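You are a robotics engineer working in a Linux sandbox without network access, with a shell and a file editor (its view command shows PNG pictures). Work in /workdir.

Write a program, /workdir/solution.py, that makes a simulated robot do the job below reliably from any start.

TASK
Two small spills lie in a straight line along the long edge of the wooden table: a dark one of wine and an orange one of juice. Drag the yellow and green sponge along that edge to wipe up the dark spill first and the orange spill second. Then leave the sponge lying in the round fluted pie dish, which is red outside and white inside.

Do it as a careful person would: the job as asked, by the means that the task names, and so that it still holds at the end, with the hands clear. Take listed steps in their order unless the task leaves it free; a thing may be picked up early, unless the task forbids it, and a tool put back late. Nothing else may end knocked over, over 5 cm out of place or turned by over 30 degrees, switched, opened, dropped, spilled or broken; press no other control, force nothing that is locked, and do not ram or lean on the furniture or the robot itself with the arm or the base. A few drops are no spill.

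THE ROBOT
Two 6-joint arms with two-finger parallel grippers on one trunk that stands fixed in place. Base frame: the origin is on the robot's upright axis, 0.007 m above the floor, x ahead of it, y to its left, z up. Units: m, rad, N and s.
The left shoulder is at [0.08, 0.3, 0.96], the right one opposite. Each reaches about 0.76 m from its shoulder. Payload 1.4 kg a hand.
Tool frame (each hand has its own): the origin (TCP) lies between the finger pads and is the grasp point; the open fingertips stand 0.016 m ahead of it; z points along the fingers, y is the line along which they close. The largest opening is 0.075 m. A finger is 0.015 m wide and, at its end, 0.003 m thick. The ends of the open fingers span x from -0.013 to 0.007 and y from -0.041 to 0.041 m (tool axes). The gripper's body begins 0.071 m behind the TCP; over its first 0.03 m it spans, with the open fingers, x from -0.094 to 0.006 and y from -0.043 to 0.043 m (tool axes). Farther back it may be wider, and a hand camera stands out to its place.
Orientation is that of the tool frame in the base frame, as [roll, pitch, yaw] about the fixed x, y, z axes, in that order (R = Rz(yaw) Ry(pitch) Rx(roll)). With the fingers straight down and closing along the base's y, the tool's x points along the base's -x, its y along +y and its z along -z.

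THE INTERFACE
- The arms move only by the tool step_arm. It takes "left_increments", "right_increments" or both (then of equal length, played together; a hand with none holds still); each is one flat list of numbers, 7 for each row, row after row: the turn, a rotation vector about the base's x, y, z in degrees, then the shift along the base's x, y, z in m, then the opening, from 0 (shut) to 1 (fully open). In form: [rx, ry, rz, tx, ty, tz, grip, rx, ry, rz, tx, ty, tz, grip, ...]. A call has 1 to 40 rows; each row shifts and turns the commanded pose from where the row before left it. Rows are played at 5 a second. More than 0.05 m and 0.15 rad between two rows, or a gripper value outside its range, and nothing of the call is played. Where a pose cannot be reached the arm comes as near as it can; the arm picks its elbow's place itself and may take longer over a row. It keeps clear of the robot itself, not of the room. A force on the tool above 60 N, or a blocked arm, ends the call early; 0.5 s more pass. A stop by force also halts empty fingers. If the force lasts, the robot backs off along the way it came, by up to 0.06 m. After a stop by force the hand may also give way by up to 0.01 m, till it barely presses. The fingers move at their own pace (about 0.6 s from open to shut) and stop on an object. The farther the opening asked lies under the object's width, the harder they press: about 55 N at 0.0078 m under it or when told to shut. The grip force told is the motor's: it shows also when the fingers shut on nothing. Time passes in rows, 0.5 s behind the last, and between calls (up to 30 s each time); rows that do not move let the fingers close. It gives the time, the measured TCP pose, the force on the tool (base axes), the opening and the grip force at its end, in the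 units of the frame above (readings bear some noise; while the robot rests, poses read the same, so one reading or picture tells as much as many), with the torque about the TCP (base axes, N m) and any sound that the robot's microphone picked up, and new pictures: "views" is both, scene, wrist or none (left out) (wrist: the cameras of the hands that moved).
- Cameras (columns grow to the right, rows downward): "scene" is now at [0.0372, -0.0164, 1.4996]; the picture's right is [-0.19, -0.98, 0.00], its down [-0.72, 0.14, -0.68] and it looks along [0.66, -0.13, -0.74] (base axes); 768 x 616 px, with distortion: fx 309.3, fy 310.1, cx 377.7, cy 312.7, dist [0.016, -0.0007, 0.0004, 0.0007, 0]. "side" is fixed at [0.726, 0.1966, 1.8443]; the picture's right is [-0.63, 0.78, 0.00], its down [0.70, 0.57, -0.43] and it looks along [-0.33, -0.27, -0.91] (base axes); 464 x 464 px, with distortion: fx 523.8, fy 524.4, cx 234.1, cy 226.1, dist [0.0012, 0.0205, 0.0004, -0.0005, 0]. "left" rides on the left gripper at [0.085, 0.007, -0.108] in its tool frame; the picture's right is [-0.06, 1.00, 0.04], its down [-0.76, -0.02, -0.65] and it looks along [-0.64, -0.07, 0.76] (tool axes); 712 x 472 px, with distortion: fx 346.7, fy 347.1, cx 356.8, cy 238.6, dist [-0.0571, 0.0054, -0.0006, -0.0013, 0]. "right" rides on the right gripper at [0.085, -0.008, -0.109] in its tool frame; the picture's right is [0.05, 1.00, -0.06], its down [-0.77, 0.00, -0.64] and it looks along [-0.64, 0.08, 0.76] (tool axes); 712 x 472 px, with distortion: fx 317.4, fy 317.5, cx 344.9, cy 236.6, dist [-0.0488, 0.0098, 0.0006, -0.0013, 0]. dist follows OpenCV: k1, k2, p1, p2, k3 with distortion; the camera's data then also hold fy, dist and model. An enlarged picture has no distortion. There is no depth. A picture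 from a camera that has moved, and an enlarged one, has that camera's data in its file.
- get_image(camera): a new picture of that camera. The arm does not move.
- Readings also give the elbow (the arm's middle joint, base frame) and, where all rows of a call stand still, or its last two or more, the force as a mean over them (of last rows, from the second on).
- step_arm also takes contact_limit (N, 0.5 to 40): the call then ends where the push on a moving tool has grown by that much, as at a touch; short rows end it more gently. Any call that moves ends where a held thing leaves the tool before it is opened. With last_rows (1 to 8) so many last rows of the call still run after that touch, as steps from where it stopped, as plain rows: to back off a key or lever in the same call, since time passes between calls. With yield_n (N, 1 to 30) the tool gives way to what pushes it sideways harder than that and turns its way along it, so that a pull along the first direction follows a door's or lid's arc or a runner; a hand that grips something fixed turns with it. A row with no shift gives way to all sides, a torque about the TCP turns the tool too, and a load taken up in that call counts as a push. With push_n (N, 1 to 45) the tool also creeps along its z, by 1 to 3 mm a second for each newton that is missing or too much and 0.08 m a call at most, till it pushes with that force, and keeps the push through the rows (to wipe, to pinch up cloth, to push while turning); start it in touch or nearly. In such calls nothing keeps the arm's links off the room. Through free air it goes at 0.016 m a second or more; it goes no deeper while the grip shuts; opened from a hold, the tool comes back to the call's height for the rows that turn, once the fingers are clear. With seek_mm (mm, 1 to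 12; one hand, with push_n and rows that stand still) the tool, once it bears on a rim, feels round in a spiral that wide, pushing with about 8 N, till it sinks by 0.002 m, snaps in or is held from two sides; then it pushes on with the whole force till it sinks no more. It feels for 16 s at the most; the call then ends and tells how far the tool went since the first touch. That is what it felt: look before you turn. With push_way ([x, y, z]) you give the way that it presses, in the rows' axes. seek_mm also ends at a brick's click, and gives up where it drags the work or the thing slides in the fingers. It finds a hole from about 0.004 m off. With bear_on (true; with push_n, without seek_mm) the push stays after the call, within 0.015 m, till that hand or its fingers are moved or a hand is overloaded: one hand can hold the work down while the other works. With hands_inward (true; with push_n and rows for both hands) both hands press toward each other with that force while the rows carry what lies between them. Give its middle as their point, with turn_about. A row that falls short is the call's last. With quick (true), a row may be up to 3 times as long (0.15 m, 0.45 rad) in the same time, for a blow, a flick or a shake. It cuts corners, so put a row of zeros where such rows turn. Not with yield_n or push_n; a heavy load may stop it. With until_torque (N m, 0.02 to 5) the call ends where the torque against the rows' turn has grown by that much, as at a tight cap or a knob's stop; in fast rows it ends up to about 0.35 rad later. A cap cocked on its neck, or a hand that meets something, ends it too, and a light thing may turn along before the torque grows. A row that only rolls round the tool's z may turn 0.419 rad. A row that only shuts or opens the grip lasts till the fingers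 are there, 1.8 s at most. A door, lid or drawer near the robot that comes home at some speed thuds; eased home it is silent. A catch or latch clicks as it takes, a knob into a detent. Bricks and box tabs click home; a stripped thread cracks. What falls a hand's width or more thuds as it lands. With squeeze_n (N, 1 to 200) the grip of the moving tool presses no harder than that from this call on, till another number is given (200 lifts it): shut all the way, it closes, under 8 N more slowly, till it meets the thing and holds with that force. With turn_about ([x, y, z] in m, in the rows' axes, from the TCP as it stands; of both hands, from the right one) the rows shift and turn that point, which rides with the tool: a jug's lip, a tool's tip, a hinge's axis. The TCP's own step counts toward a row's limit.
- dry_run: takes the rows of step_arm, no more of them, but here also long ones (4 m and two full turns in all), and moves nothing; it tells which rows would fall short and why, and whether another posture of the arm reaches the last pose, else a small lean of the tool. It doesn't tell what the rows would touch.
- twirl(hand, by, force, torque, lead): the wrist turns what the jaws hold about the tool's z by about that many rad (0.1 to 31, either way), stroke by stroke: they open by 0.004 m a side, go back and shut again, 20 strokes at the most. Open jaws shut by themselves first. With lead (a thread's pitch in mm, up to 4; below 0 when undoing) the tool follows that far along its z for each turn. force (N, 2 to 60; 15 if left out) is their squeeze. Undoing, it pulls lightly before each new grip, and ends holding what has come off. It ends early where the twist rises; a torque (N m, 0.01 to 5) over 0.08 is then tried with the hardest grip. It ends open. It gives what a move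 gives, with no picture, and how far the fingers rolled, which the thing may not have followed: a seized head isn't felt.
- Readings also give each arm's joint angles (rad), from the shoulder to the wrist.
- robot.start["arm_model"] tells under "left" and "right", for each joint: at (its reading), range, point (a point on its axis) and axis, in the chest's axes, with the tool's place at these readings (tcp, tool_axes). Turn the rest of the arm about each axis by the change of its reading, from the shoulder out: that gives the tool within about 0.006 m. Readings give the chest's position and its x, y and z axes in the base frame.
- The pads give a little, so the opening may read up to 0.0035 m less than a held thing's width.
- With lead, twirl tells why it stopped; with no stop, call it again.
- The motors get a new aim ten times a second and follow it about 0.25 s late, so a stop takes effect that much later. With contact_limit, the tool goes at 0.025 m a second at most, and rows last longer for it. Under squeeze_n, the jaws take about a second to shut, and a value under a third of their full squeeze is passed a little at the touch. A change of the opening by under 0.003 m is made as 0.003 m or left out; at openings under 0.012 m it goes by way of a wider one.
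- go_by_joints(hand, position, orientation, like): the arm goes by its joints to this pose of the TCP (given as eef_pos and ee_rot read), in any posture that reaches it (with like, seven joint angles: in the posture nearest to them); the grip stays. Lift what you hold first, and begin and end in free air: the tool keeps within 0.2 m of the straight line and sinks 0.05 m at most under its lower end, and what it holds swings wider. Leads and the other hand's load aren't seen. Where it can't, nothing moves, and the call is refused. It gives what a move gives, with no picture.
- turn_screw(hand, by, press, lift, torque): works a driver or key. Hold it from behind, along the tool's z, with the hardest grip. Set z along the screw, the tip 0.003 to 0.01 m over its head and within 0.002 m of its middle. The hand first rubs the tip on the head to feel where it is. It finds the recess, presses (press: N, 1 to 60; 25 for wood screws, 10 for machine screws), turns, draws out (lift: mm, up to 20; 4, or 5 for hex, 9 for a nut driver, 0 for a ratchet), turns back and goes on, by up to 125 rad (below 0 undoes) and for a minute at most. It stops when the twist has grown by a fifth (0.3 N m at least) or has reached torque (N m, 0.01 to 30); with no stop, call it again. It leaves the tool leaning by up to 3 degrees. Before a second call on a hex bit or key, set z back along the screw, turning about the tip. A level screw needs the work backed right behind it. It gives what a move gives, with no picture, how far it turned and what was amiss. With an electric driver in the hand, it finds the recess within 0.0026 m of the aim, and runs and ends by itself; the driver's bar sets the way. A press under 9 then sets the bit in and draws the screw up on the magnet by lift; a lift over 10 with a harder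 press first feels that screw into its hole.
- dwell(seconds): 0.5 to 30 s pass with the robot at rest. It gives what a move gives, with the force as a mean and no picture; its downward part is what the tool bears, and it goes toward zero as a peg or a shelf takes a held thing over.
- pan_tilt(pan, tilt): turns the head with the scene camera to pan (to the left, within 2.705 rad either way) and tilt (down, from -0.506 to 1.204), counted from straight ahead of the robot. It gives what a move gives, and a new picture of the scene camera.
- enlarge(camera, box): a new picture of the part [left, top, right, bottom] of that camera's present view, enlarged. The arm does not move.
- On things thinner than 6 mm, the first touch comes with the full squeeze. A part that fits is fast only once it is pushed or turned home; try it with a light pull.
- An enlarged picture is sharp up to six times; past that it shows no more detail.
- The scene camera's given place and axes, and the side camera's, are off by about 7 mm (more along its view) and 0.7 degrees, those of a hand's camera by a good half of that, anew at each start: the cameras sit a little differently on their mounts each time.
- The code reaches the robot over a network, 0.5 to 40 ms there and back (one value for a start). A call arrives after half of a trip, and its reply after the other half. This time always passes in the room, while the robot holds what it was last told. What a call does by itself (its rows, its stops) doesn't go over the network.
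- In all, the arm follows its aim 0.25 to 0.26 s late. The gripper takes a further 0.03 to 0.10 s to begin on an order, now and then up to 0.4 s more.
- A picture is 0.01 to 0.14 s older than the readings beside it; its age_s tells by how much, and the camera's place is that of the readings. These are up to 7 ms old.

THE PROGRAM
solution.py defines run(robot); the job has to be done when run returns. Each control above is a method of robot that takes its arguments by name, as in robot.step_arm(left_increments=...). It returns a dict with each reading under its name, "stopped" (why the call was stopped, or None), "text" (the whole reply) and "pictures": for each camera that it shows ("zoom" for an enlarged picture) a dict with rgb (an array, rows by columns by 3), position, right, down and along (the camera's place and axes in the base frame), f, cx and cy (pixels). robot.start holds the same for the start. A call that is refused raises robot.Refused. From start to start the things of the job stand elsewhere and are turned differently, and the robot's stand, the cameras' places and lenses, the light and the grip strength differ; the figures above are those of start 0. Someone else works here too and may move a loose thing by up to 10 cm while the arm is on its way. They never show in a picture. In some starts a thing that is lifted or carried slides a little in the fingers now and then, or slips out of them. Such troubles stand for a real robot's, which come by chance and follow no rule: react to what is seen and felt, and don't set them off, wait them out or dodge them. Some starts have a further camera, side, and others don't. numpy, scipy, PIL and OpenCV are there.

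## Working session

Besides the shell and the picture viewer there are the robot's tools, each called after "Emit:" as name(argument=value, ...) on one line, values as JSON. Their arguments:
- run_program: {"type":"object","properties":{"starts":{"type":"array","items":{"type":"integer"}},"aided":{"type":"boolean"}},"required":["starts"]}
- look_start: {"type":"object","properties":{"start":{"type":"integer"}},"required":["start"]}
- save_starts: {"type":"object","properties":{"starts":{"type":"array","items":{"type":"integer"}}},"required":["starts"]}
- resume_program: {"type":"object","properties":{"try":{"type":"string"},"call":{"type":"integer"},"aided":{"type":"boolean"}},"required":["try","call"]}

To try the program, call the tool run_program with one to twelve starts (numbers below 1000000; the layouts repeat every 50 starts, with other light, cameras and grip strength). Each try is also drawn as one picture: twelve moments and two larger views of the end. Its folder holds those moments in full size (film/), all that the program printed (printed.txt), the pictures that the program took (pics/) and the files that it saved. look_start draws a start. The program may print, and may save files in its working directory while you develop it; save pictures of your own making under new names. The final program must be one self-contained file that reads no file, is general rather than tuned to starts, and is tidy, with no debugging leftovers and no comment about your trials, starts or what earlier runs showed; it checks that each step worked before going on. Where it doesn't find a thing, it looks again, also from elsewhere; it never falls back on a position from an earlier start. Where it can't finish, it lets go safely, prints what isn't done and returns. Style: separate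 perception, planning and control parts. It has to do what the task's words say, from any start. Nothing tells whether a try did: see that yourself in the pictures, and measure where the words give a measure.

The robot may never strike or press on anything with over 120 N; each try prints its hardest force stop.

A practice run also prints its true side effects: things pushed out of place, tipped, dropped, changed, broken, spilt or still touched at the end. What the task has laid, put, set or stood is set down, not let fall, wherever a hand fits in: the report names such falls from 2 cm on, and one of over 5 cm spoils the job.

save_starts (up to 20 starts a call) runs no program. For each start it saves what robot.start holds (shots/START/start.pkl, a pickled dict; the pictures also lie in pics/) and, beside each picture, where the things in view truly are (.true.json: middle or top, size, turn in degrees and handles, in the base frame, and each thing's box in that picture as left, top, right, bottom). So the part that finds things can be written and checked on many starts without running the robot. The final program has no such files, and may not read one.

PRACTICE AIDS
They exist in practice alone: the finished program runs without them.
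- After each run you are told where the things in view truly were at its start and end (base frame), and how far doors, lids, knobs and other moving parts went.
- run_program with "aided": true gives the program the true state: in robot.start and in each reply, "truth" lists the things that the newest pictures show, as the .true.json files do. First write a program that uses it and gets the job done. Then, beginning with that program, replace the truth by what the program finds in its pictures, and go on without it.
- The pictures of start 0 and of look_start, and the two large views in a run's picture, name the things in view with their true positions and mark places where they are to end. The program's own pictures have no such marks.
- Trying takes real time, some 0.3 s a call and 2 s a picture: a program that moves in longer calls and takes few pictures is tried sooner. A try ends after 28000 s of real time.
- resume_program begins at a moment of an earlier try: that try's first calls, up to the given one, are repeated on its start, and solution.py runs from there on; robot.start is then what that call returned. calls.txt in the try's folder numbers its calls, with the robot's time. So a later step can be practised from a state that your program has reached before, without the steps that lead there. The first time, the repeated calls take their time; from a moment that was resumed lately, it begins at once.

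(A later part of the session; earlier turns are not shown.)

```bash
cd /workdir; python3 -c "
import pickle,json,numpy as np,cv2
ims=[]
for i in range(20,40):
    s=pickle.load(open(f'shots/{i}/start.pkl','rb'))
    im=s['pictures']['scene']['rgb'][:,:,::-1].copy()
    im=cv2.resize(im,(480,385))
    cv2.putText(im,str(i),(5,20),0,0.7,(0,255,0),2)
    ims.append(im)
m=np.vstack([np.hstack(ims[r*4:r*4+4]) for r in range(5)])
cv2.imwrite('m.png',m)
for i in range(40):
    s=pickle.load(open(f'shots/{i}/start.pkl','rb'))
    t=json.load(open(f'shots/{i}/pics/000_scene.true.json'))['things']
    sc=s['pictures']['scene']
    print(i,'L',s['left_eef_pos'],s['left_ee_rot'],'R',s['right_eef_pos'],s['right_ee_rot'],list(s['pictures']),s['head pan, tilt'],sc['position'],sc['f'],sc['rgb'].shape, s['chest position'])
    for th in t:
        if th['name']=='sponge':
            c=np.array(th['corners']);e=[c[1]-c[0],c[2]-c[1]];L=[np.linalg.norm(x[:2]) for x in e];k=int(np.argmax(L))
            print('    sponge',th['centre'],np.round(sorted(L),3),round(np.degrees(np.arctan2(e[k][1],e[k][0]))%180),th['top_z'],end='')
        else: print(' |',th['name'],th['centre'],th.get('size') if th['name']!='wine glass' else '',th.get('foot_top_z'),end='')
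    print()
"
```

```text
0 L [0.3049, 0.3003, 0.8847] [-3.135, -0.002, -3.142] R [0.2979, -0.2464, 0.8842] [-3.134, -0.001, -3.14] ['scene', 'right', 'left', 'side'] [-0.194, 0.829] [ 0.0372 -0.0164  1.4996] 309.3 (616, 768, 3) [-0.0, 0.0, 0.9599]
    sponge [0.485, -0.246, 0.909] [0.06  0.089] 84 0.924 | pie dish [0.677, 0.079, 0.914] [0.272, 0.274, 0.043] [0.893, 0.935] | wine glass [0.582, 0.276, 0.945]  [0.893, 0.998] | wine glass [0.603, -0.287, 0.945]  [0.893, 0.998]
1 L [0.2388, 0.4613, 1.034] [3.141, 0.01, -3.138] R [0.3053, -0.3003, 0.8839] [3.133, 0.0, 3.141] ['scene', 'right', 'left', 'side'] [0.049, 0.864] [0.0367 0.0041 1.4966] 379.0 (616, 768, 3) [-0.0, 0.0001, 0.9601]
    sponge [0.545, -0.092, 0.923] [0.06 0.09] 19 0.939 | pie dish [0.646, 0.168, 0.931] [0.251, 0.252, 0.048] [0.907, 0.955] | wine glass [0.444, 0.395, 0.959]  [0.907, 1.012] | wine glass [0.617, -0.205, 0.959]  [0.907, 1.012]
2 L [0.3064, 0.3001, 0.8871] [3.135, 0.005, 3.131] R [0.3974, -0.3006, 0.8863] [-3.136, 0.005, -3.137] ['scene', 'right', 'left', 'side'] [0.22, 0.869] [0.0344 0.0181 1.4961] 339.7 (616, 768, 3) [0.0001, 0.0, 0.96]
    sponge [0.538, -0.132, 0.923] [0.06 0.09] 107 0.939 | pie dish [0.66, 0.207, 0.929] [0.243, 0.245, 0.044] [0.907, 0.951] | wine glass [0.483, 0.502, 0.959]  [0.907, 1.012] | wine glass [0.69, -0.153, 0.959]  [0.907, 1.012]
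3 L [0.2997, 0.2456, 0.8846] [3.138, 0.005, -3.142] R [0.3773, -0.4061, 0.8822] [3.135, -0.007, -3.141] ['scene', 'right', 'left', 'side'] [0.368, 0.902] [0.0291 0.029  1.4934] 360.4 (616, 768, 3) [-0.0, 0.0001, 0.9599]
    sponge [0.54, -0.079, 0.911] [0.06 0.09] 163 0.927 | pie dish [0.619, 0.126, 0.919] [0.256, 0.258, 0.047] [0.895, 0.942] | wine glass [0.515, 0.329, 0.948]  [0.895, 1.0] | wine glass [0.633, -0.235, 0.948]  [0.895, 1.0]
4 L [0.2367, 0.463, 1.0344] [3.131, 0.0, -3.135] R [0.3064, -0.2982, 0.8841] [3.136, 0.005, -3.135] ['scene', 'right', 'left', 'side'] [-0.07, 0.883] [ 0.0374 -0.0058  1.4927] 319.7 (616, 768, 3) [0.0001, -0.0, 0.9602]
    sponge [0.732, -0.092, 0.913] [0.06 0.09] 161 0.929 | pie dish [0.627, 0.155, 0.918] [0.246, 0.248, 0.043] [0.897, 0.94] | wine glass [0.478, 0.387, 0.95]  [0.897, 1.002] | wine glass [0.602, -0.259, 0.95]  [0.897, 1.002]
5 L [0.3057, 0.2975, 1.0332] [-3.135, 0.003, 3.131] R [0.2364, -0.4629, 1.0344] [-3.133, -0.002, 3.134] ['scene', 'right', 'left', 'side'] [-0.115, 0.864] [ 0.0362 -0.0096  1.4966] 352.2 (616, 768, 3) [0.0001, 0.0001, 0.9601]
    sponge [0.597, -0.134, 0.926] [0.06 0.09] 161 0.941 | pie dish [0.654, 0.099, 0.932] [0.272, 0.274, 0.045] [0.91, 0.954] | wine glass [0.484, 0.294, 0.962]  [0.91, 1.015] | wine glass [0.619, -0.298, 0.962]  [0.91, 1.015]
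6 L [0.3058, 0.3005, 1.032] [3.133, 0.002, 3.133] R [0.2368, -0.4631, 1.0339] [-3.136, 0.0, -3.131] ['scene', 'right', 'left', 'side'] [-0.168, 1.03] [ 0.025  -0.012   1.4837] 306.2 (616, 768, 3) [-0.0001, 0.0001, 0.96]
    sponge [0.609, 0.137, 0.922] [0.06  0.089] 174 0.937 | pie dish [0.413, -0.187, 0.928] [0.269, 0.271, 0.046] [0.905, 0.952] | wine glass [0.5, 0.186, 0.958]  [0.905, 1.01] | wine glass [0.532, -0.351, 0.958]  [0.905, 1.01]
7 L [0.3065, 0.2995, 0.8883] [-3.133, 0.003, -3.141] R [0.3968, -0.2971, 0.8869] [3.135, -0.002, -3.131] ['scene', 'right', 'left', 'side'] [0.164, 0.908] [0.033  0.0131 1.493 ] 328.3 (616, 768, 3) [-0.0, -0.0001, 0.9601]
    sponge [0.678, -0.058, 0.926] [0.06  0.089] 23 0.941 | pie dish [0.76, 0.123, 0.931] [0.25, 0.252, 0.043] [0.909, 0.952] | wine glass [0.547, 0.352, 0.962]  [0.909, 1.014] | wine glass [0.713, -0.248, 0.962]  [0.909, 1.014]
8 L [0.3992, 0.3019, 0.8852] [3.137, 0.011, 3.138] R [0.3934, -0.2998, 0.8842] [-3.135, -0.016, -3.133] ['scene', 'right', 'left', 'side'] [-0.105, 0.812] [ 0.0404 -0.0091  1.4998] 312.0 (616, 768, 3) [0.0001, -0.0003, 0.96]
    sponge [0.608, -0.243, 0.913] [0.06 0.09] 116 0.928 | pie dish [0.796, 0.057, 0.919] [0.261, 0.262, 0.045] [0.897, 0.942] | wine glass [0.653, 0.34, 0.949]  [0.897, 1.002] | wine glass [0.755, -0.336, 0.949]  [0.897, 1.002]
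9 L [0.2378, 0.4613, 1.0337] [-3.14, 0.005, -3.136] R [0.3053, -0.3024, 0.8843] [-3.137, -0.002, -3.141] ['scene', 'right', 'left', 'side'] [0.283, 0.646] [0.0438 0.0261 1.5159] 323.4 (616, 768, 3) [0.0001, 0.0001, 0.9603]
    sponge [0.688, -0.048, 0.916] [0.06  0.089] 100 0.931 | pie dish [0.642, 0.242, 0.923] [0.254, 0.255, 0.047] [0.9, 0.947] | wine glass [0.54, 0.438, 0.952]  [0.9, 1.005] | wine glass [0.597, -0.138, 0.952]  [0.9, 1.005]
10 L [0.2986, 0.2465, 0.8848] [3.134, 0.002, -3.14] R [0.3058, -0.3001, 0.8845] [3.135, 0.004, -3.141] ['scene', 'right', 'left', 'side'] [0.147, 0.981] [0.0285 0.0109 1.4873] 421.4 (616, 768, 3) [-0.0001, 0.0002, 0.96]
    sponge [0.523, -0.086, 0.924] [0.059 0.089] 3 0.94 | pie dish [0.644, 0.215, 0.93] [0.264, 0.266, 0.045] [0.908, 0.953] | wine glass [0.529, 0.399, 0.96]  [0.908, 1.013] | wine glass [0.637, -0.197, 0.96]  [0.908, 1.013]
11 L [0.3023, 0.3002, 0.8871] [3.135, -0.014, 3.134] R [0.307, -0.3, 0.8843] [-3.136, 0.007, -3.133] ['scene', 'right', 'left', 'side'] [-0.065, 0.616] [ 0.0483 -0.0061  1.5187] 346.9 (616, 768, 3) [-0.0001, -0.0, 0.9601]
    sponge [0.735, -0.146, 0.922] [0.059 0.09 ] 11 0.938 | pie dish [0.675, 0.07, 0.929] [0.261, 0.263, 0.046] [0.906, 0.952] | wine glass [0.581, 0.341, 0.958]  [0.906, 1.011] | wine glass [0.681, -0.334, 0.958]  [0.906, 1.011]
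12 L [0.303, 0.3023, 1.0332] [3.138, -0.009, -3.142] R [0.2364, -0.4636, 1.0347] [-3.129, 0.0, 3.138] ['scene', 'right', 'left', 'side'] [-0.344, 0.99] [ 0.0244 -0.0253  1.4866] 360.0 (616, 768, 3) [0.0001, 0.0001, 0.9599]
    sponge [0.359, 0.1, 0.921] [0.06  0.089] 96 0.937 | pie dish [0.421, -0.162, 0.927] [0.267, 0.269, 0.044] [0.905, 0.948] | wine glass [0.517, 0.204, 0.957]  [0.905, 1.01] | wine glass [0.561, -0.434, 0.957]  [0.905, 1.01]
13 L [0.304, 0.2982, 0.8845] [-3.137, -0.005, 3.133] R [0.3964, -0.3009, 0.8844] [3.136, -0.002, -3.142] ['scene', 'right', 'left', 'side'] [0.316, 0.77] [0.0375 0.0273 1.5046] 342.4 (616, 768, 3) [-0.0, 0.0001, 0.9599]
    sponge [0.656, -0.087, 0.907] [0.059 0.089] 164 0.922 | pie dish [0.701, 0.132, 0.915] [0.237, 0.239, 0.048] [0.89, 0.939] | wine glass [0.581, -0.215, 0.943]  [0.89, 0.995] | wine glass [0.54, 0.456, 0.943]  [0.89, 0.995]
14 L [0.3012, 0.2477, 0.885] [3.133, 0.016, -3.136] R [0.3061, -0.3027, 0.8846] [-3.135, 0.002, 3.14] ['scene', 'right', 'left', 'side'] [0.351, 0.735] [0.0381 0.0308 1.5077] 350.2 (616, 768, 3) [0.0, -0.0001, 0.96]
    sponge [0.585, -0.057, 0.908] [0.06 0.09] 138 0.923 | pie dish [0.665, 0.153, 0.916] [0.264, 0.266, 0.048] [0.891, 0.94] | wine glass [0.441, 0.394, 0.944]  [0.891, 0.996] | wine glass [0.594, -0.204, 0.944]  [0.891, 0.996]
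15 L [0.2361, 0.4628, 1.0343] [3.133, -0.003, -3.137] R [0.3072, -0.2972, 0.8846] [3.133, 0.01, -3.131] ['scene', 'right', 'left', 'side'] [-0.082, 0.712] [ 0.0443 -0.0075  1.5097] 303.8 (616, 768, 3) [0.0001, -0.0, 0.9601]
    sponge [0.727, -0.054, 0.926] [0.06 0.09] 109 0.941 | pie dish [0.671, 0.163, 0.933] [0.24, 0.241, 0.047] [0.91, 0.957] | wine glass [0.435, 0.407, 0.962]  [0.91, 1.015] | wine glass [0.585, -0.191, 0.962]  [0.91, 1.015]
16 L [0.302, 0.3005, 0.8901] [-3.136, -0.016, 3.14] R [0.3055, -0.3025, 0.8846] [-3.136, 0.002, -3.141] ['scene', 'right', 'left', 'side'] [0.278, 0.677] [0.0427 0.0252 1.5131] 328.2 (616, 768, 3) [-0.0001, 0.0001, 0.9601]
    sponge [0.61, -0.056, 0.912] [0.06  0.089] 115 0.928 | pie dish [0.706, 0.171, 0.918] [0.24, 0.241, 0.044] [0.896, 0.94] | wine glass [0.576, 0.382, 0.948]  [0.896, 1.001] | wine glass [0.639, -0.225, 0.948]  [0.896, 1.001]
17 L [0.305, 0.3022, 0.8851] [3.136, 0.0, 3.141] R [0.306, -0.3006, 0.8842] [-3.136, 0.003, -3.136] ['scene', 'right', 'left', 'side'] [0.136, 0.796] [0.0397 0.0118 1.5023] 357.0 (616, 768, 3) [0.0001, -0.0001, 0.9601]
    sponge [0.748, -0.079, 0.911] [0.06  0.089] 94 0.927 | pie dish [0.666, 0.19, 0.917] [0.259, 0.261, 0.044] [0.895, 0.939] | wine glass [0.535, 0.352, 0.948]  [0.895, 1.0] | wine glass [0.675, -0.191, 0.948]  [0.895, 1.0]
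18 L [0.3965, 0.2999, 0.8851] [3.136, -0.002, 3.133] R [0.3976, -0.3034, 0.8844] [-3.131, 0.002, 3.14] ['scene', 'right', 'left', 'side'] [-0.086, 0.574] [ 0.0496 -0.0083  1.5227] 355.5 (616, 768, 3) [-0.0001, 0.0, 0.9599]
    sponge [0.824, -0.159, 0.92] [0.061 0.09 ] 52 0.936 | pie dish [0.815, 0.118, 0.928] [0.237, 0.238, 0.048] [0.904, 0.951] | wine glass [0.612, 0.353, 0.956]  [0.904, 1.009] | wine glass [0.738, -0.257, 0.956]  [0.904, 1.009]
19 L [0.2345, 0.4608, 1.0349] [-3.141, -0.009, -3.136] R [0.3066, -0.3023, 0.8846] [-3.136, 0.007, 3.141] ['scene', 'right', 'left', 'side'] [0.229, 0.867] [0.0344 0.0187 1.4963] 401.2 (616, 768, 3) [0.0001, 0.0, 0.9599]
    sponge [0.673, -0.159, 0.919] [0.06 0.09] 45 0.935 | pie dish [0.68, 0.078, 0.924] [0.263, 0.265, 0.042] [0.903, 0.946] | wine glass [0.444, 0.284, 0.956]  [0.903, 1.008] | wine glass [0.717, -0.359, 0.956]  [0.903, 1.008]
20 L [0.3062, 0.2979, 0.8845] [-3.135, 0.004, 3.131] R [0.306, -0.3009, 0.8843] [3.14, 0.002, 3.14] ['scene', 'right', 'left', 'side'] [0.23, 0.887] [0.0333 0.0186 1.4947] 351.3 (616, 768, 3) [-0.0002, -0.0, 0.96]
    sponge [0.603, -0.155, 0.922] [0.06 0.09] 27 0.938 | pie dish [0.66, 0.085, 0.928] [0.24, 0.242, 0.044] [0.906, 0.95] | wine glass [0.525, 0.305, 0.958]  [0.906, 1.011] | wine glass [0.638, -0.284, 0.958]  [0.906, 1.011]
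21 L [0.2359, 0.4637, 1.0348] [3.129, -0.005, -3.134] R [0.3078, -0.3008, 0.8842] [3.135, 0.01, 3.14] ['scene', 'right', 'left', 'side'] [0.417, 0.773] [0.0341 0.0356 1.5043] 416.3 (616, 768, 3) [-0.0001, -0.0, 0.96]
    sponge [0.589, -0.043, 0.923] [0.061 0.089] 18 0.939 | pie dish [0.639, 0.231, 0.93] [0.241, 0.243, 0.046] [0.907, 0.953] | wine glass [0.482, 0.441, 0.959]  [0.907, 1.012] | wine glass [0.686, -0.11, 0.959]  [0.907, 1.012]
22 L [0.2366, 0.4628, 1.0346] [3.133, 0.0, -3.136] R [0.3043, -0.3023, 0.8853] [-3.136, -0.007, -3.14] ['scene', 'right', 'left', 'side'] [0.271, 0.852] [0.0345 0.0223 1.4976] 398.4 (616, 768, 3) [-0.0001, -0.0002, 0.9601]
    sponge [0.561, -0.029, 0.911] [0.059 0.089] 56 0.927 | pie dish [0.623, 0.23, 0.919] [0.27, 0.272, 0.047] [0.895, 0.942] | wine glass [0.48, 0.469, 0.948]  [0.895, 1.0] | wine glass [0.609, -0.14, 0.948]  [0.895, 1.0]
23 L [0.307, 0.2991, 0.8848] [3.14, 0.007, 3.133] R [0.3761, -0.4086, 0.8851] [-3.138, -0.007, -3.133] ['scene', 'right', 'left', 'side'] [0.302, 0.977] [0.0263 0.0225 1.4876] 305.2 (616, 768, 3) [0.0, -0.0, 0.96]
    sponge [0.51, -0.075, 0.922] [0.059 0.09 ] 27 0.937 | pie dish [0.638, 0.148, 0.927] [0.238, 0.24, 0.043] [0.905, 0.948] | wine glass [0.49, 0.392, 0.958]  [0.905, 1.01] | wine glass [0.584, -0.191, 0.958]  [0.905, 1.01]
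24 L [0.3065, 0.3, 0.8851] [-3.135, 0.007, -3.142] R [0.2922, -0.3781, 0.8842] [-3.136, 0.0, -3.133] ['scene', 'right', 'left', 'side'] [-0.206, 1.012] [ 0.0257 -0.0151  1.485 ] 306.1 (616, 768, 3) [0.0, 0.0001, 0.96]
    sponge [0.399, 0.057, 0.908] [0.059 0.09 ] 7 0.924 | pie dish [0.468, -0.215, 0.915] [0.234, 0.236, 0.045] [0.892, 0.937] | wine glass [0.509, 0.204, 0.944]  [0.892, 0.997] | wine glass [0.627, -0.379, 0.944]  [0.892, 0.997]
25 L [0.2381, 0.4612, 1.034] [-3.14, 0.007, -3.136] R [0.3063, -0.3024, 0.8843] [-3.135, 0.004, 3.142] ['scene', 'right', 'left', 'side'] [0.192, 0.986] [0.0276 0.0143 1.487 ] 351.9 (616, 768, 3) [0.0001, 0.0001, 0.9601]
    sponge [0.515, -0.205, 0.926] [0.059 0.09 ] 42 0.941 | pie dish [0.673, 0.163, 0.931] [0.239, 0.241, 0.043] [0.909, 0.952] | wine glass [0.544, 0.409, 0.962]  [0.909, 1.014] | wine glass [0.645, -0.205, 0.962]  [0.909, 1.014]
26 L [0.3071, 0.2981, 0.8852] [-3.135, 0.008, 3.131] R [0.3058, -0.3005, 0.8844] [-3.133, 0.002, -3.135] ['scene', 'right', 'left', 'side'] [-0.098, 0.846] [ 0.0373 -0.0082  1.498 ] 298.4 (616, 768, 3) [0.0001, -0.0001, 0.9601]
    sponge [0.717, -0.109, 0.924] [0.061 0.09 ] 44 0.94 | pie dish [0.681, 0.124, 0.93] [0.257, 0.259, 0.044] [0.908, 0.952] | wine glass [0.611, 0.356, 0.96]  [0.908, 1.013] | wine glass [0.697, -0.265, 0.96]  [0.908, 1.013]
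27 L [0.3027, 0.2991, 0.8919] [-3.141, -0.01, 3.134] R [0.3794, -0.4077, 0.884] [3.138, 0.005, -3.135] ['scene', 'right', 'left', 'side'] [0.094, 0.878] [0.0356 0.0077 1.4955] 375.3 (616, 768, 3) [-0.0, 0.0001, 0.9601]
    sponge [0.639, -0.201, 0.919] [0.059 0.089] 6 0.934 | pie dish [0.649, 0.087, 0.926] [0.233, 0.235, 0.047] [0.903, 0.95] | wine glass [0.492, 0.355, 0.955]  [0.903, 1.008] | wine glass [0.541, -0.26, 0.955]  [0.903, 1.008]
28 L [0.3061, 0.2982, 0.8856] [-3.136, 0.005, 3.131] R [0.3783, -0.4066, 0.885] [3.136, 0.002, -3.135] ['scene', 'right', 'left', 'side'] [0.218, 0.86] [0.035  0.018  1.4968] 407.9 (616, 768, 3) [0.0001, -0.0001, 0.9599]
    sponge [0.697, -0.155, 0.914] [0.06 0.09] 173 0.929 | pie dish [0.652, 0.102, 0.922] [0.249, 0.251, 0.049] [0.897, 0.946] | wine glass [0.555, 0.315, 0.95]  [0.897, 1.002] | wine glass [0.647, -0.286, 0.95]  [0.897, 1.002]
29 L [0.3078, 0.2993, 0.885] [3.137, 0.01, 3.129] R [0.3025, -0.3003, 0.8845] [3.136, -0.012, -3.14] ['scene', 'right', 'left', 'side'] [0.11, 0.658] [0.0464 0.0102 1.5147] 338.4 (616, 768, 3) [-0.0001, 0.0, 0.9601]
    sponge [0.652, -0.125, 0.921] [0.059 0.09 ] 55 0.937 | pie dish [0.676, 0.119, 0.926] [0.235, 0.236, 0.042] [0.905, 0.947] | wine glass [0.48, 0.362, 0.957]  [0.905, 1.01] | wine glass [0.585, -0.227, 0.957]  [0.905, 1.01]
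30 L [0.2977, 0.2467, 0.8886] [3.135, -0.001, -3.142] R [0.3062, -0.3026, 0.8845] [-3.134, 0.003, 3.14] ['scene', 'right', 'left', 'side'] [0.093, 0.894] [0.0347 0.0075 1.4942] 359.8 (616, 768, 3) [-0.0001, 0.0001, 0.9602]
    sponge [0.427, 0.121, 0.91] [0.059 0.09 ] 71 0.926 | pie dish [0.505, -0.082, 0.916] [0.259, 0.261, 0.045] [0.894, 0.939] | wine glass [0.471, 0.321, 0.946]  [0.894, 0.999] | wine glass [0.64, -0.252, 0.946]  [0.894, 0.999]
31 L [0.2381, 0.462, 1.0343] [3.138, 0.007, -3.136] R [0.3058, -0.2994, 0.8839] [3.133, 0.002, -3.138] ['scene', 'right', 'left', 'side'] [0.049, 0.801] [0.0402 0.0042 1.5019] 323.5 (616, 768, 3) [-0.0, 0.0001, 0.9599]
    sponge [0.384, 0.268, 0.916] [0.06 0.09] 114 0.931 | pie dish [0.506, -0.031, 0.923] [0.253, 0.255, 0.046] [0.899, 0.946] | wine glass [0.44, 0.4, 0.952]  [0.899, 1.004] | wine glass [0.687, -0.156, 0.952]  [0.899, 1.004]
32 L [0.307, 0.2978, 0.886] [-3.135, 0.007, 3.131] R [0.3004, -0.2461, 0.8845] [-3.136, 0.007, 3.14] ['scene', 'right', 'left', 'side'] [0.002, 0.723] [4.4200e-02 2.0000e-04 1.5088e+00] 361.5 (616, 768, 3) [0.0001, -0.0, 0.96]
    sponge [0.544, -0.053, 0.913] [0.059 0.089] 74 0.929 | pie dish [0.627, 0.152, 0.918] [0.24, 0.242, 0.042] [0.897, 0.939] | wine glass [0.515, 0.328, 0.949]  [0.897, 1.002] | wine glass [0.586, -0.273, 0.949]  [0.897, 1.002]
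33 L [0.2382, 0.4607, 1.0343] [-3.14, 0.007, -3.138] R [0.2995, -0.2445, 0.884] [3.135, 0.002, -3.141] ['scene', 'right', 'left', 'side'] [0.068, 0.88] [0.0356 0.0056 1.4952] 375.8 (616, 768, 3) [-0.0001, -0.0, 0.9601]
    sponge [0.487, -0.127, 0.918] [0.06 0.09] 40 0.934 | pie dish [0.625, 0.214, 0.923] [0.258, 0.26, 0.042] [0.902, 0.944] | wine glass [0.586, -0.198, 0.954]  [0.902, 1.007] | wine glass [0.535, 0.464, 0.954]  [0.902, 1.007]
34 L [0.3069, 0.2979, 0.8843] [-3.134, 0.007, 3.131] R [0.3079, -0.3019, 0.8835] [-3.136, 0.009, -3.141] ['scene', 'right', 'left', 'side'] [0.119, 0.744] [0.0426 0.0106 1.5069] 356.7 (616, 768, 3) [-0.0001, 0.0, 0.9601]
    sponge [0.664, -0.088, 0.911] [0.059 0.09 ] 12 0.926 | pie dish [0.707, 0.114, 0.918] [0.249, 0.251, 0.048] [0.894, 0.942] | wine glass [0.593, 0.418, 0.947]  [0.894, 0.999] | wine glass [0.666, -0.187, 0.947]  [0.894, 0.999]
35 L [0.306, 0.3017, 0.8857] [-3.14, 0.004, -3.14] R [0.3792, -0.4088, 0.8858] [-3.135, 0.004, -3.131] ['scene', 'right', 'left', 'side'] [0.133, 0.707] [0.0441 0.012  1.5102] 320.1 (616, 768, 3) [0.0001, 0.0001, 0.9599]
    sponge [0.64, -0.093, 0.923] [0.06 0.09] 96 0.938 | pie dish [0.655, 0.115, 0.93] [0.27, 0.272, 0.047] [0.907, 0.953] | wine glass [0.555, 0.352, 0.959]  [0.907, 1.012] | wine glass [0.593, -0.263, 0.959]  [0.907, 1.012]
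36 L [0.2381, 0.4647, 1.0351] [3.122, 0.009, -3.138] R [0.3022, -0.3009, 0.8845] [-3.133, -0.012, -3.138] ['scene', 'right', 'left', 'side'] [0.499, 0.909] [0.0243 0.0383 1.4929] 306.6 (616, 768, 3) [0.0, -0.0001, 0.96]
    sponge [0.56, 0.018, 0.913] [0.06  0.089] 87 0.929 | pie dish [0.644, 0.221, 0.92] [0.268, 0.27, 0.046] [0.897, 0.943] | wine glass [0.479, 0.473, 0.95]  [0.897, 1.002] | wine glass [0.669, -0.181, 0.95]  [0.897, 1.002]
37 L [0.2373, 0.4625, 1.0344] [3.134, 0.0, -3.138] R [0.3063, -0.3002, 0.8841] [-3.135, 0.005, -3.133] ['scene', 'right', 'left', 'side'] [-0.012, 0.646] [ 4.740e-02 -1.100e-03  1.516e+00] 281.1 (616, 768, 3) [-0.0002, 0.0, 0.9601]
    sponge [0.577, -0.027, 0.915] [0.059 0.089] 162 0.93 | pie dish [0.649, 0.169, 0.921] [0.271, 0.273, 0.044] [0.899, 0.942] | wine glass [0.535, 0.446, 0.951]  [0.899, 1.004] | wine glass [0.612, -0.208, 0.951]  [0.899, 1.004]
38 L [0.3057, 0.2987, 1.0329] [-3.133, 0.002, 3.136] R [0.2376, -0.4609, 1.0341] [3.14, 0.005, 3.135] ['scene', 'right', 'left', 'side'] [-0.218, 0.867] [ 0.0345 -0.0178  1.4962] 395.1 (616, 768, 3) [0.0, -0.0, 0.9601]
    sponge [0.596, -0.25, 0.919] [0.061 0.09 ] 8 0.935 | pie dish [0.638, -0.009, 0.926] [0.249, 0.251, 0.047] [0.903, 0.95] | wine glass [0.49, 0.145, 0.955]  [0.903, 1.008] | wine glass [0.551, -0.398, 0.955]  [0.903, 1.008]
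39 L [0.2368, 0.4621, 1.0343] [3.137, 0.002, -3.136] R [0.3065, -0.2994, 0.8845] [3.135, 0.005, -3.138] ['scene', 'right', 'left', 'side'] [0.145, 0.766] [0.0412 0.0128 1.5049] 409.2 (616, 768, 3) [-0.0002, 0.0, 0.9599]
    sponge [0.599, -0.068, 0.912] [0.059 0.089] 132 0.928 | pie dish [0.589, 0.247, 0.919] [0.243, 0.244, 0.046] [0.896, 0.942] | wine glass [0.494, 0.432, 0.948]  [0.896, 1.001] | wine glass [0.649, -0.167, 0.948]  [0.896, 1.001]
```

View /workdir/m.png

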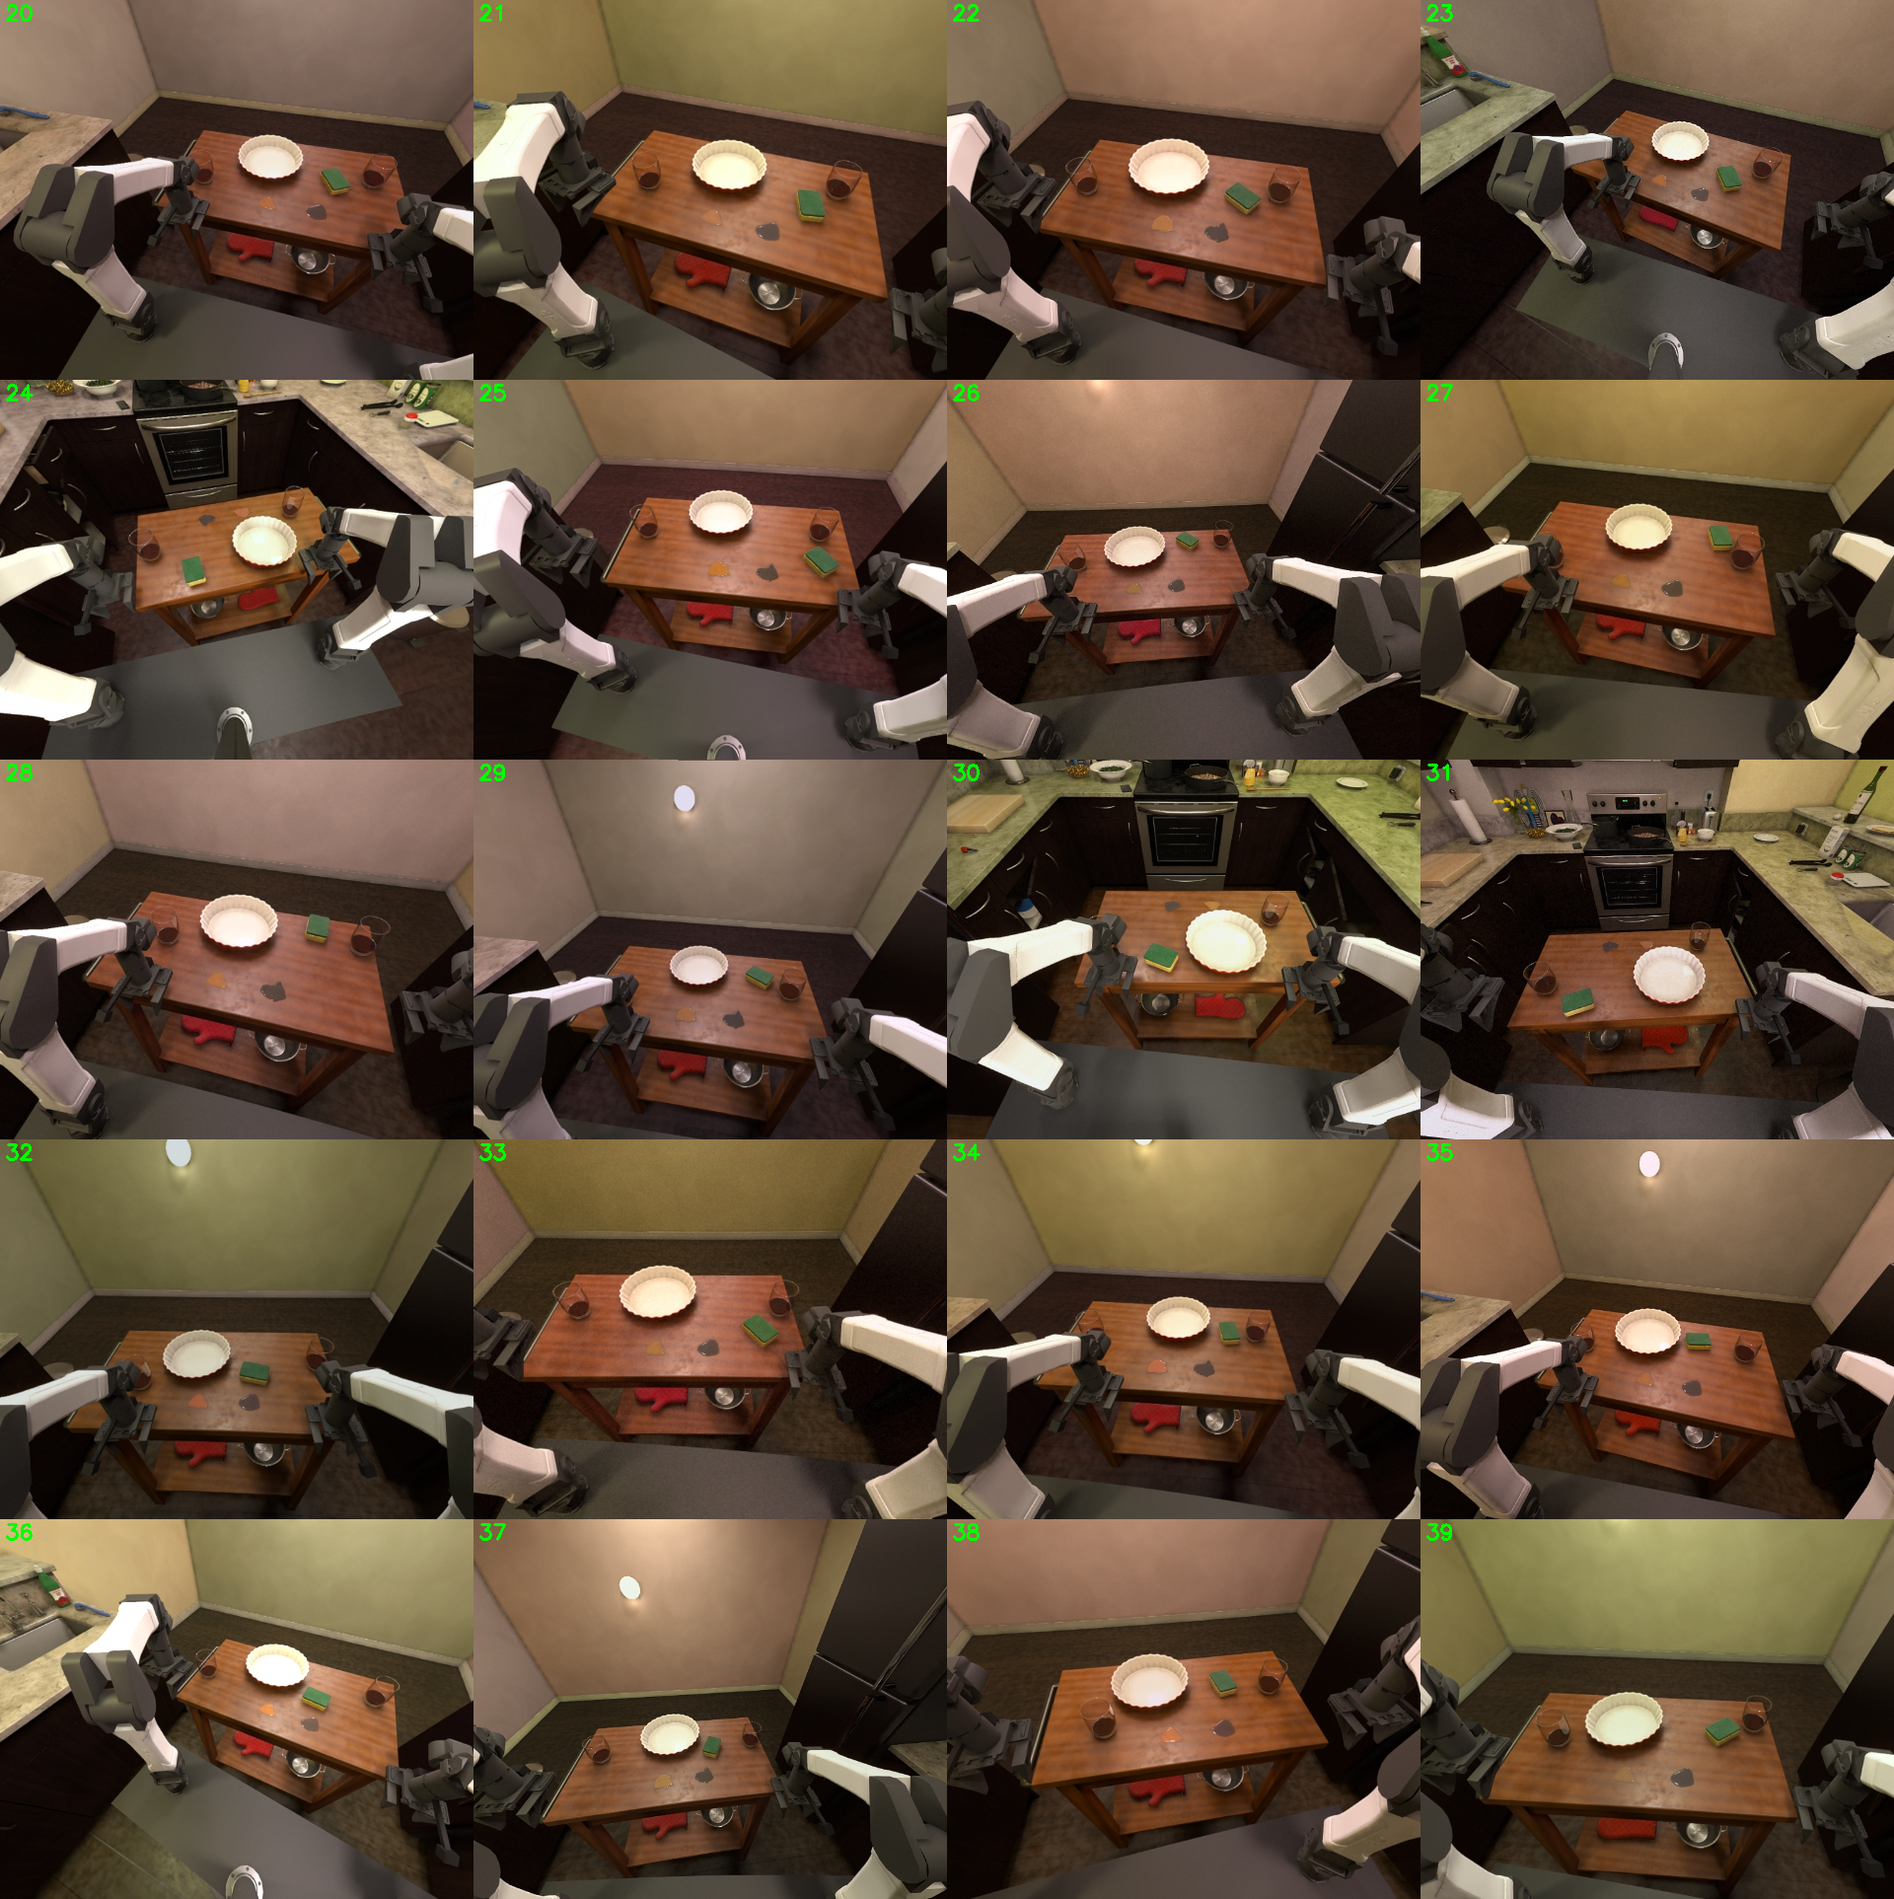

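```bash
mkdir -p /workdir/dev; cd /workdir; cat > dev/lib0.py <<'EOF'
import numpy as np, cv2, pickle, json, time
from scipy.spatial.transform import Rotation as Rot

def pose(r, h):
    return np.array(r[h+'_eef_pos']), Rot.from_euler('xyz', r[h+'_ee_rot']).as_matrix()
DOWN = np.diag([-1., 1., -1.])
def ori(az, tilt, roll=0.):
    """degrees; fingers lean towards azimuth az by tilt; roll about the tool z"""
    return (Rot.from_euler('z', az, degrees=True) * Rot.from_euler('y', -tilt, degrees=True)).as_matrix() @ DOWN @ Rot.from_euler('z', roll, degrees=True).as_matrix()
class Arm:
    def __init__(s, robot, h):
        s.robot=robot; s.h=h; s.p, s.R = pose(robot.start, h); s.g=1. if robot.start[h+'_grip_width']>0.07 else robot.start[h+'_grip_width']/0.075; s.last=robot.start
    def go(s, p=None, R=None, g=None, v=0.03, w=0.12, hold=0, quiet=False, **kw):
        p = s.p if p is None else np.array(p, float); R = s.R if R is None else R
        if g is not None: s.g=g
        rv = Rot.from_matrix(R @ s.R.T).as_rotvec(); d = p - s.p
        n = int(max(1, np.ceil(np.linalg.norm(d)/v), np.ceil(np.linalg.norm(rv)/w)))
        rows = [list(np.degrees(rv)/n)+list(d/n)+[s.g]]*n + [[0]*6+[s.g]]*hold
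        for i in range(0,len(rows),40):
            r = s.robot.step_arm(**{s.h+'_increments':[float(x) for row in rows[i:i+40] for x in row]}, **kw)
        s.p, s.R = p, R; s.last=r
        mp, mR = pose(r, s.h)
        if not quiet: print(f"t={r['t']:.1f}", s.h, 'cmd', p.round(4), 'err', ((mp-p)*1000).round(1), 'rot', np.degrees(Rot.from_matrix(mR@R.T).as_rotvec()).round(1), 'F', r[s.h+'_force'], 'w', r[s.h+'_grip_width'], r[s.h+'_grip_force'], 'q', r[s.h+'_joint angles'], r['stopped'])
        return r
def save(name, r):
    pickle.dump(r, open(name+'.pkl','wb'))
EOF
cat dev/lib0.py > solution.py; cat >> solution.py <<'EOF'
def run(robot):
    L=Arm(robot,'left'); R=Arm(robot,'right')
    print(robot.start.get('truth'))
    L.go([0.26,0.3,1.05]); L.go([0.237,0.462,1.05]); L.go(); L.go()
    R.go([0.26,-0.3,1.08]); R.go(); R.go()
    r=R.go([0.45,-0.1,1.15], ori(25,70,-90), views='both'); save('a',r); print(r['text'])
    r=robot.enlarge(camera='scene',box=[250,100,650,420]); save('az',r); print(r['text']); print({k:(v if k!='rgb' else v.shape) for k,v in r['pictures']['zoom'].items()})
    r=R.go([0.45,-0.1,1.15], ori(25,70,0), views='both'); save('b',r)
    r=robot.enlarge(camera='scene',box=[250,100,650,420]); save('bz',r)
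    r=R.go([0.45,-0.1,1.15], ori(25,70,90), views='both'); save('c',r)
    r=robot.enlarge(camera='scene',box=[250,100,650,420]); save('cz',r)
    r=R.go([0.35,0.0,1.15], ori(90,90,45), views='both'); save('d',r)
    r=robot.enlarge(camera='scene',box=[250,150,550,450]); save('dz',r)
    r=R.go([0.35,0.0,1.15], ori(90,90,-45), views='both'); save('e',r)
    r=robot.enlarge(camera='scene',box=[250,150,550,450]); save('ez',r)
    r=R.go(g=0, hold=3, views='both'); save('f',r)
    r=robot.enlarge(camera='scene',box=[250,150,550,450]); save('fz',r)
    R.go([0.3,-0.3,1.1], ori(0,0), g=1)
    r=R.go([0.237,-0.462,1.05], ori(0,0), views='scene'); save('g',r)
    r=robot.enlarge(camera='scene',box=[100,230,520,450]); save('gz',r); print({k:(v if k!='rgb' else v.shape) for k,v in r['pictures']['zoom'].items()})
    r=robot.enlarge(camera='scene',box=[270,320,400,400]); save('gz2',r); print({k:(v if k!='rgb' else v.shape) for k,v in r['pictures']['zoom'].items()})
    r=robot.dry_run(right_increments=[0,0,0,0.4,0.2,-0.1,1]); print(r)
EOF
```

```text
(no output)
```

Emit:
run_program(starts=[0], aided=true)

```text
start 0: the program ran to its end; ended at 35 s after 24 calls; force stops 0; side effects: sponge was laid on the spill, not wiped over it; picture: runs/003_start0/film.png
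truly, at the start (base frame, m): sponge middle [0.485, -0.246, 0.909]; pie dish middle [0.677, 0.079, 0.914], turned 1.0 degrees; wine glass middle [0.582, 0.276, 0.945], turned 144.0 degrees; wine glass middle [0.603, -0.287, 0.945], turned 68.0 degrees
truly, at the end (base frame, m): sponge middle [0.485, -0.246, 0.909]; pie dish middle [0.677, 0.079, 0.914], turned 1.0 degrees; wine glass middle [0.603, -0.287, 0.945], turned 68.0 degrees; wine glass middle [0.582, 0.276, 0.945], turned 144.0 degrees
d [0.35 0.   1.15] err [  8.5   9.9 -46.7] rot [ 0.2  0.2 -0.2] F [-2.1, -1.9, 1.9] w 0.0749 0.1 q [0.412, 0.108, 0.0, 2.061, -0.604, 0.415, 0.794] None
t=25.7 right cmd [0.35 0.   1.15] err [ 10.5  11.3 -48.4] rot [-0.   0.5  0. ] F [2.6, 1.5, -2.5] w 0.0749 0.1 q [0.492, -0.089, 0.0, 2.262, -0.599, 0.492, -0.78] None
t=27.6 right cmd [0.35 0.   1.15] err [ 10.   11.5 -46.9] rot [-0.   0.   0.1] F [1.3, 1.9, 0.2] w 0.0 38.2 q [0.494, -0.093, 0.0, 2.264, -0.602, 0.492, -0.785] None
t=32.5 right cmd [ 0.3 -0.3  1.1] err [ 10.7  28.  -46.3] rot [ 2.5 -5.8  5.6] F [-4.9, -1.3, -4.9] w 0.0749 0.0 q [0.087, 0.038, 0.0, 1.478, 1.522, 1.531, -0.01] None
t=34.5 right cmd [ 0.237 -0.462  1.05 ] err [ 10.7  26.7 -44.6] rot [ 1.6 -5.6  4.9] F [0.6, 1.6, 3.3] w 0.0749 0.0 q [-0.567, -0.079, 0.0, 1.785, 1.37, 1.492, -0.649] None
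{'position': array([ 0.0372, -0.0163,  1.4996]), 'right': array([-0.1928, -0.9812,  0.    ]), 'down': array([-0.7229,  0.142 , -0.6762]), 'along': array([ 0.6635, -0.1304, -0.7367]), 'f': 570.2, 'cx': 506.7, 'cy': 257.3, 'age_s': 0.022, 'rgb': (614, 768, 3)}
{'position': array([ 0.0372, -0.0164,  1.4996]), 'right': array([-0.1928, -0.9812,  0.    ]), 'down': array([-0.7229,  0.142 , -0.6762]), 'along': array([ 0.6635, -0.1304, -0.7367]), 'f': 1829.7, 'cx': 636.1, 'cy': 28.4, 'age_s': 0.032, 'rgb': (614, 768, 3)}
{'stopped': None, 'text': 'right hand would fall short: row 1 (row 1: joint 4 at its end (1 is at the shoulder); short by 0.143 m and 0.0 rad; no clear posture reaches the last pose from here; it does with the tool turned by [0.052, -0.524, -0.017] rad about the base axes)', 'right hand would fall short': 'row 1 (row 1: joint 4 at its end (1 is at the shoulder); short by 0.143 m and 0.0 rad; no clear posture reaches the last pose from here; it does with the tool turned by [0.052, -0.524, -0.017] rad about the base axes)', 'truth': [{'name': 'sponge', 'centre': [0.485, -0.246, 0.909], 'corners': [[0.451, -0.288, 0.91], [0.511, -0.294, 0.896], [0.52, -0.205, 0.896], [0.46, -0.199, 0.896]], 'top_z': 0.924}, {'name': 'pie dish', 'centre': [0.677, 0.079, 0.914], 'size': [0.272, 0.274, 0.043], 'yaw': 1.0, 'tilt': 0, 'foot_top_z': [0.893, 0.935]}, {'name': 'wine glass', 'centre': [0.603, -0.287, 0.945], 'size': [0.08, 0.078, 0.105], 'yaw': 68.0, 'tilt': 0, 'foot_top_z': [0.893, 0.998]}, {'name': 'wine glass', 'centre': [0.582, 0.276, 0.945], 'size': [0.08, 0.078, 0.105], 'yaw': 144.0, 'tilt': 0, 'foot_top_z': [0.893, 0.998]}], 'pictures': {}}
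```

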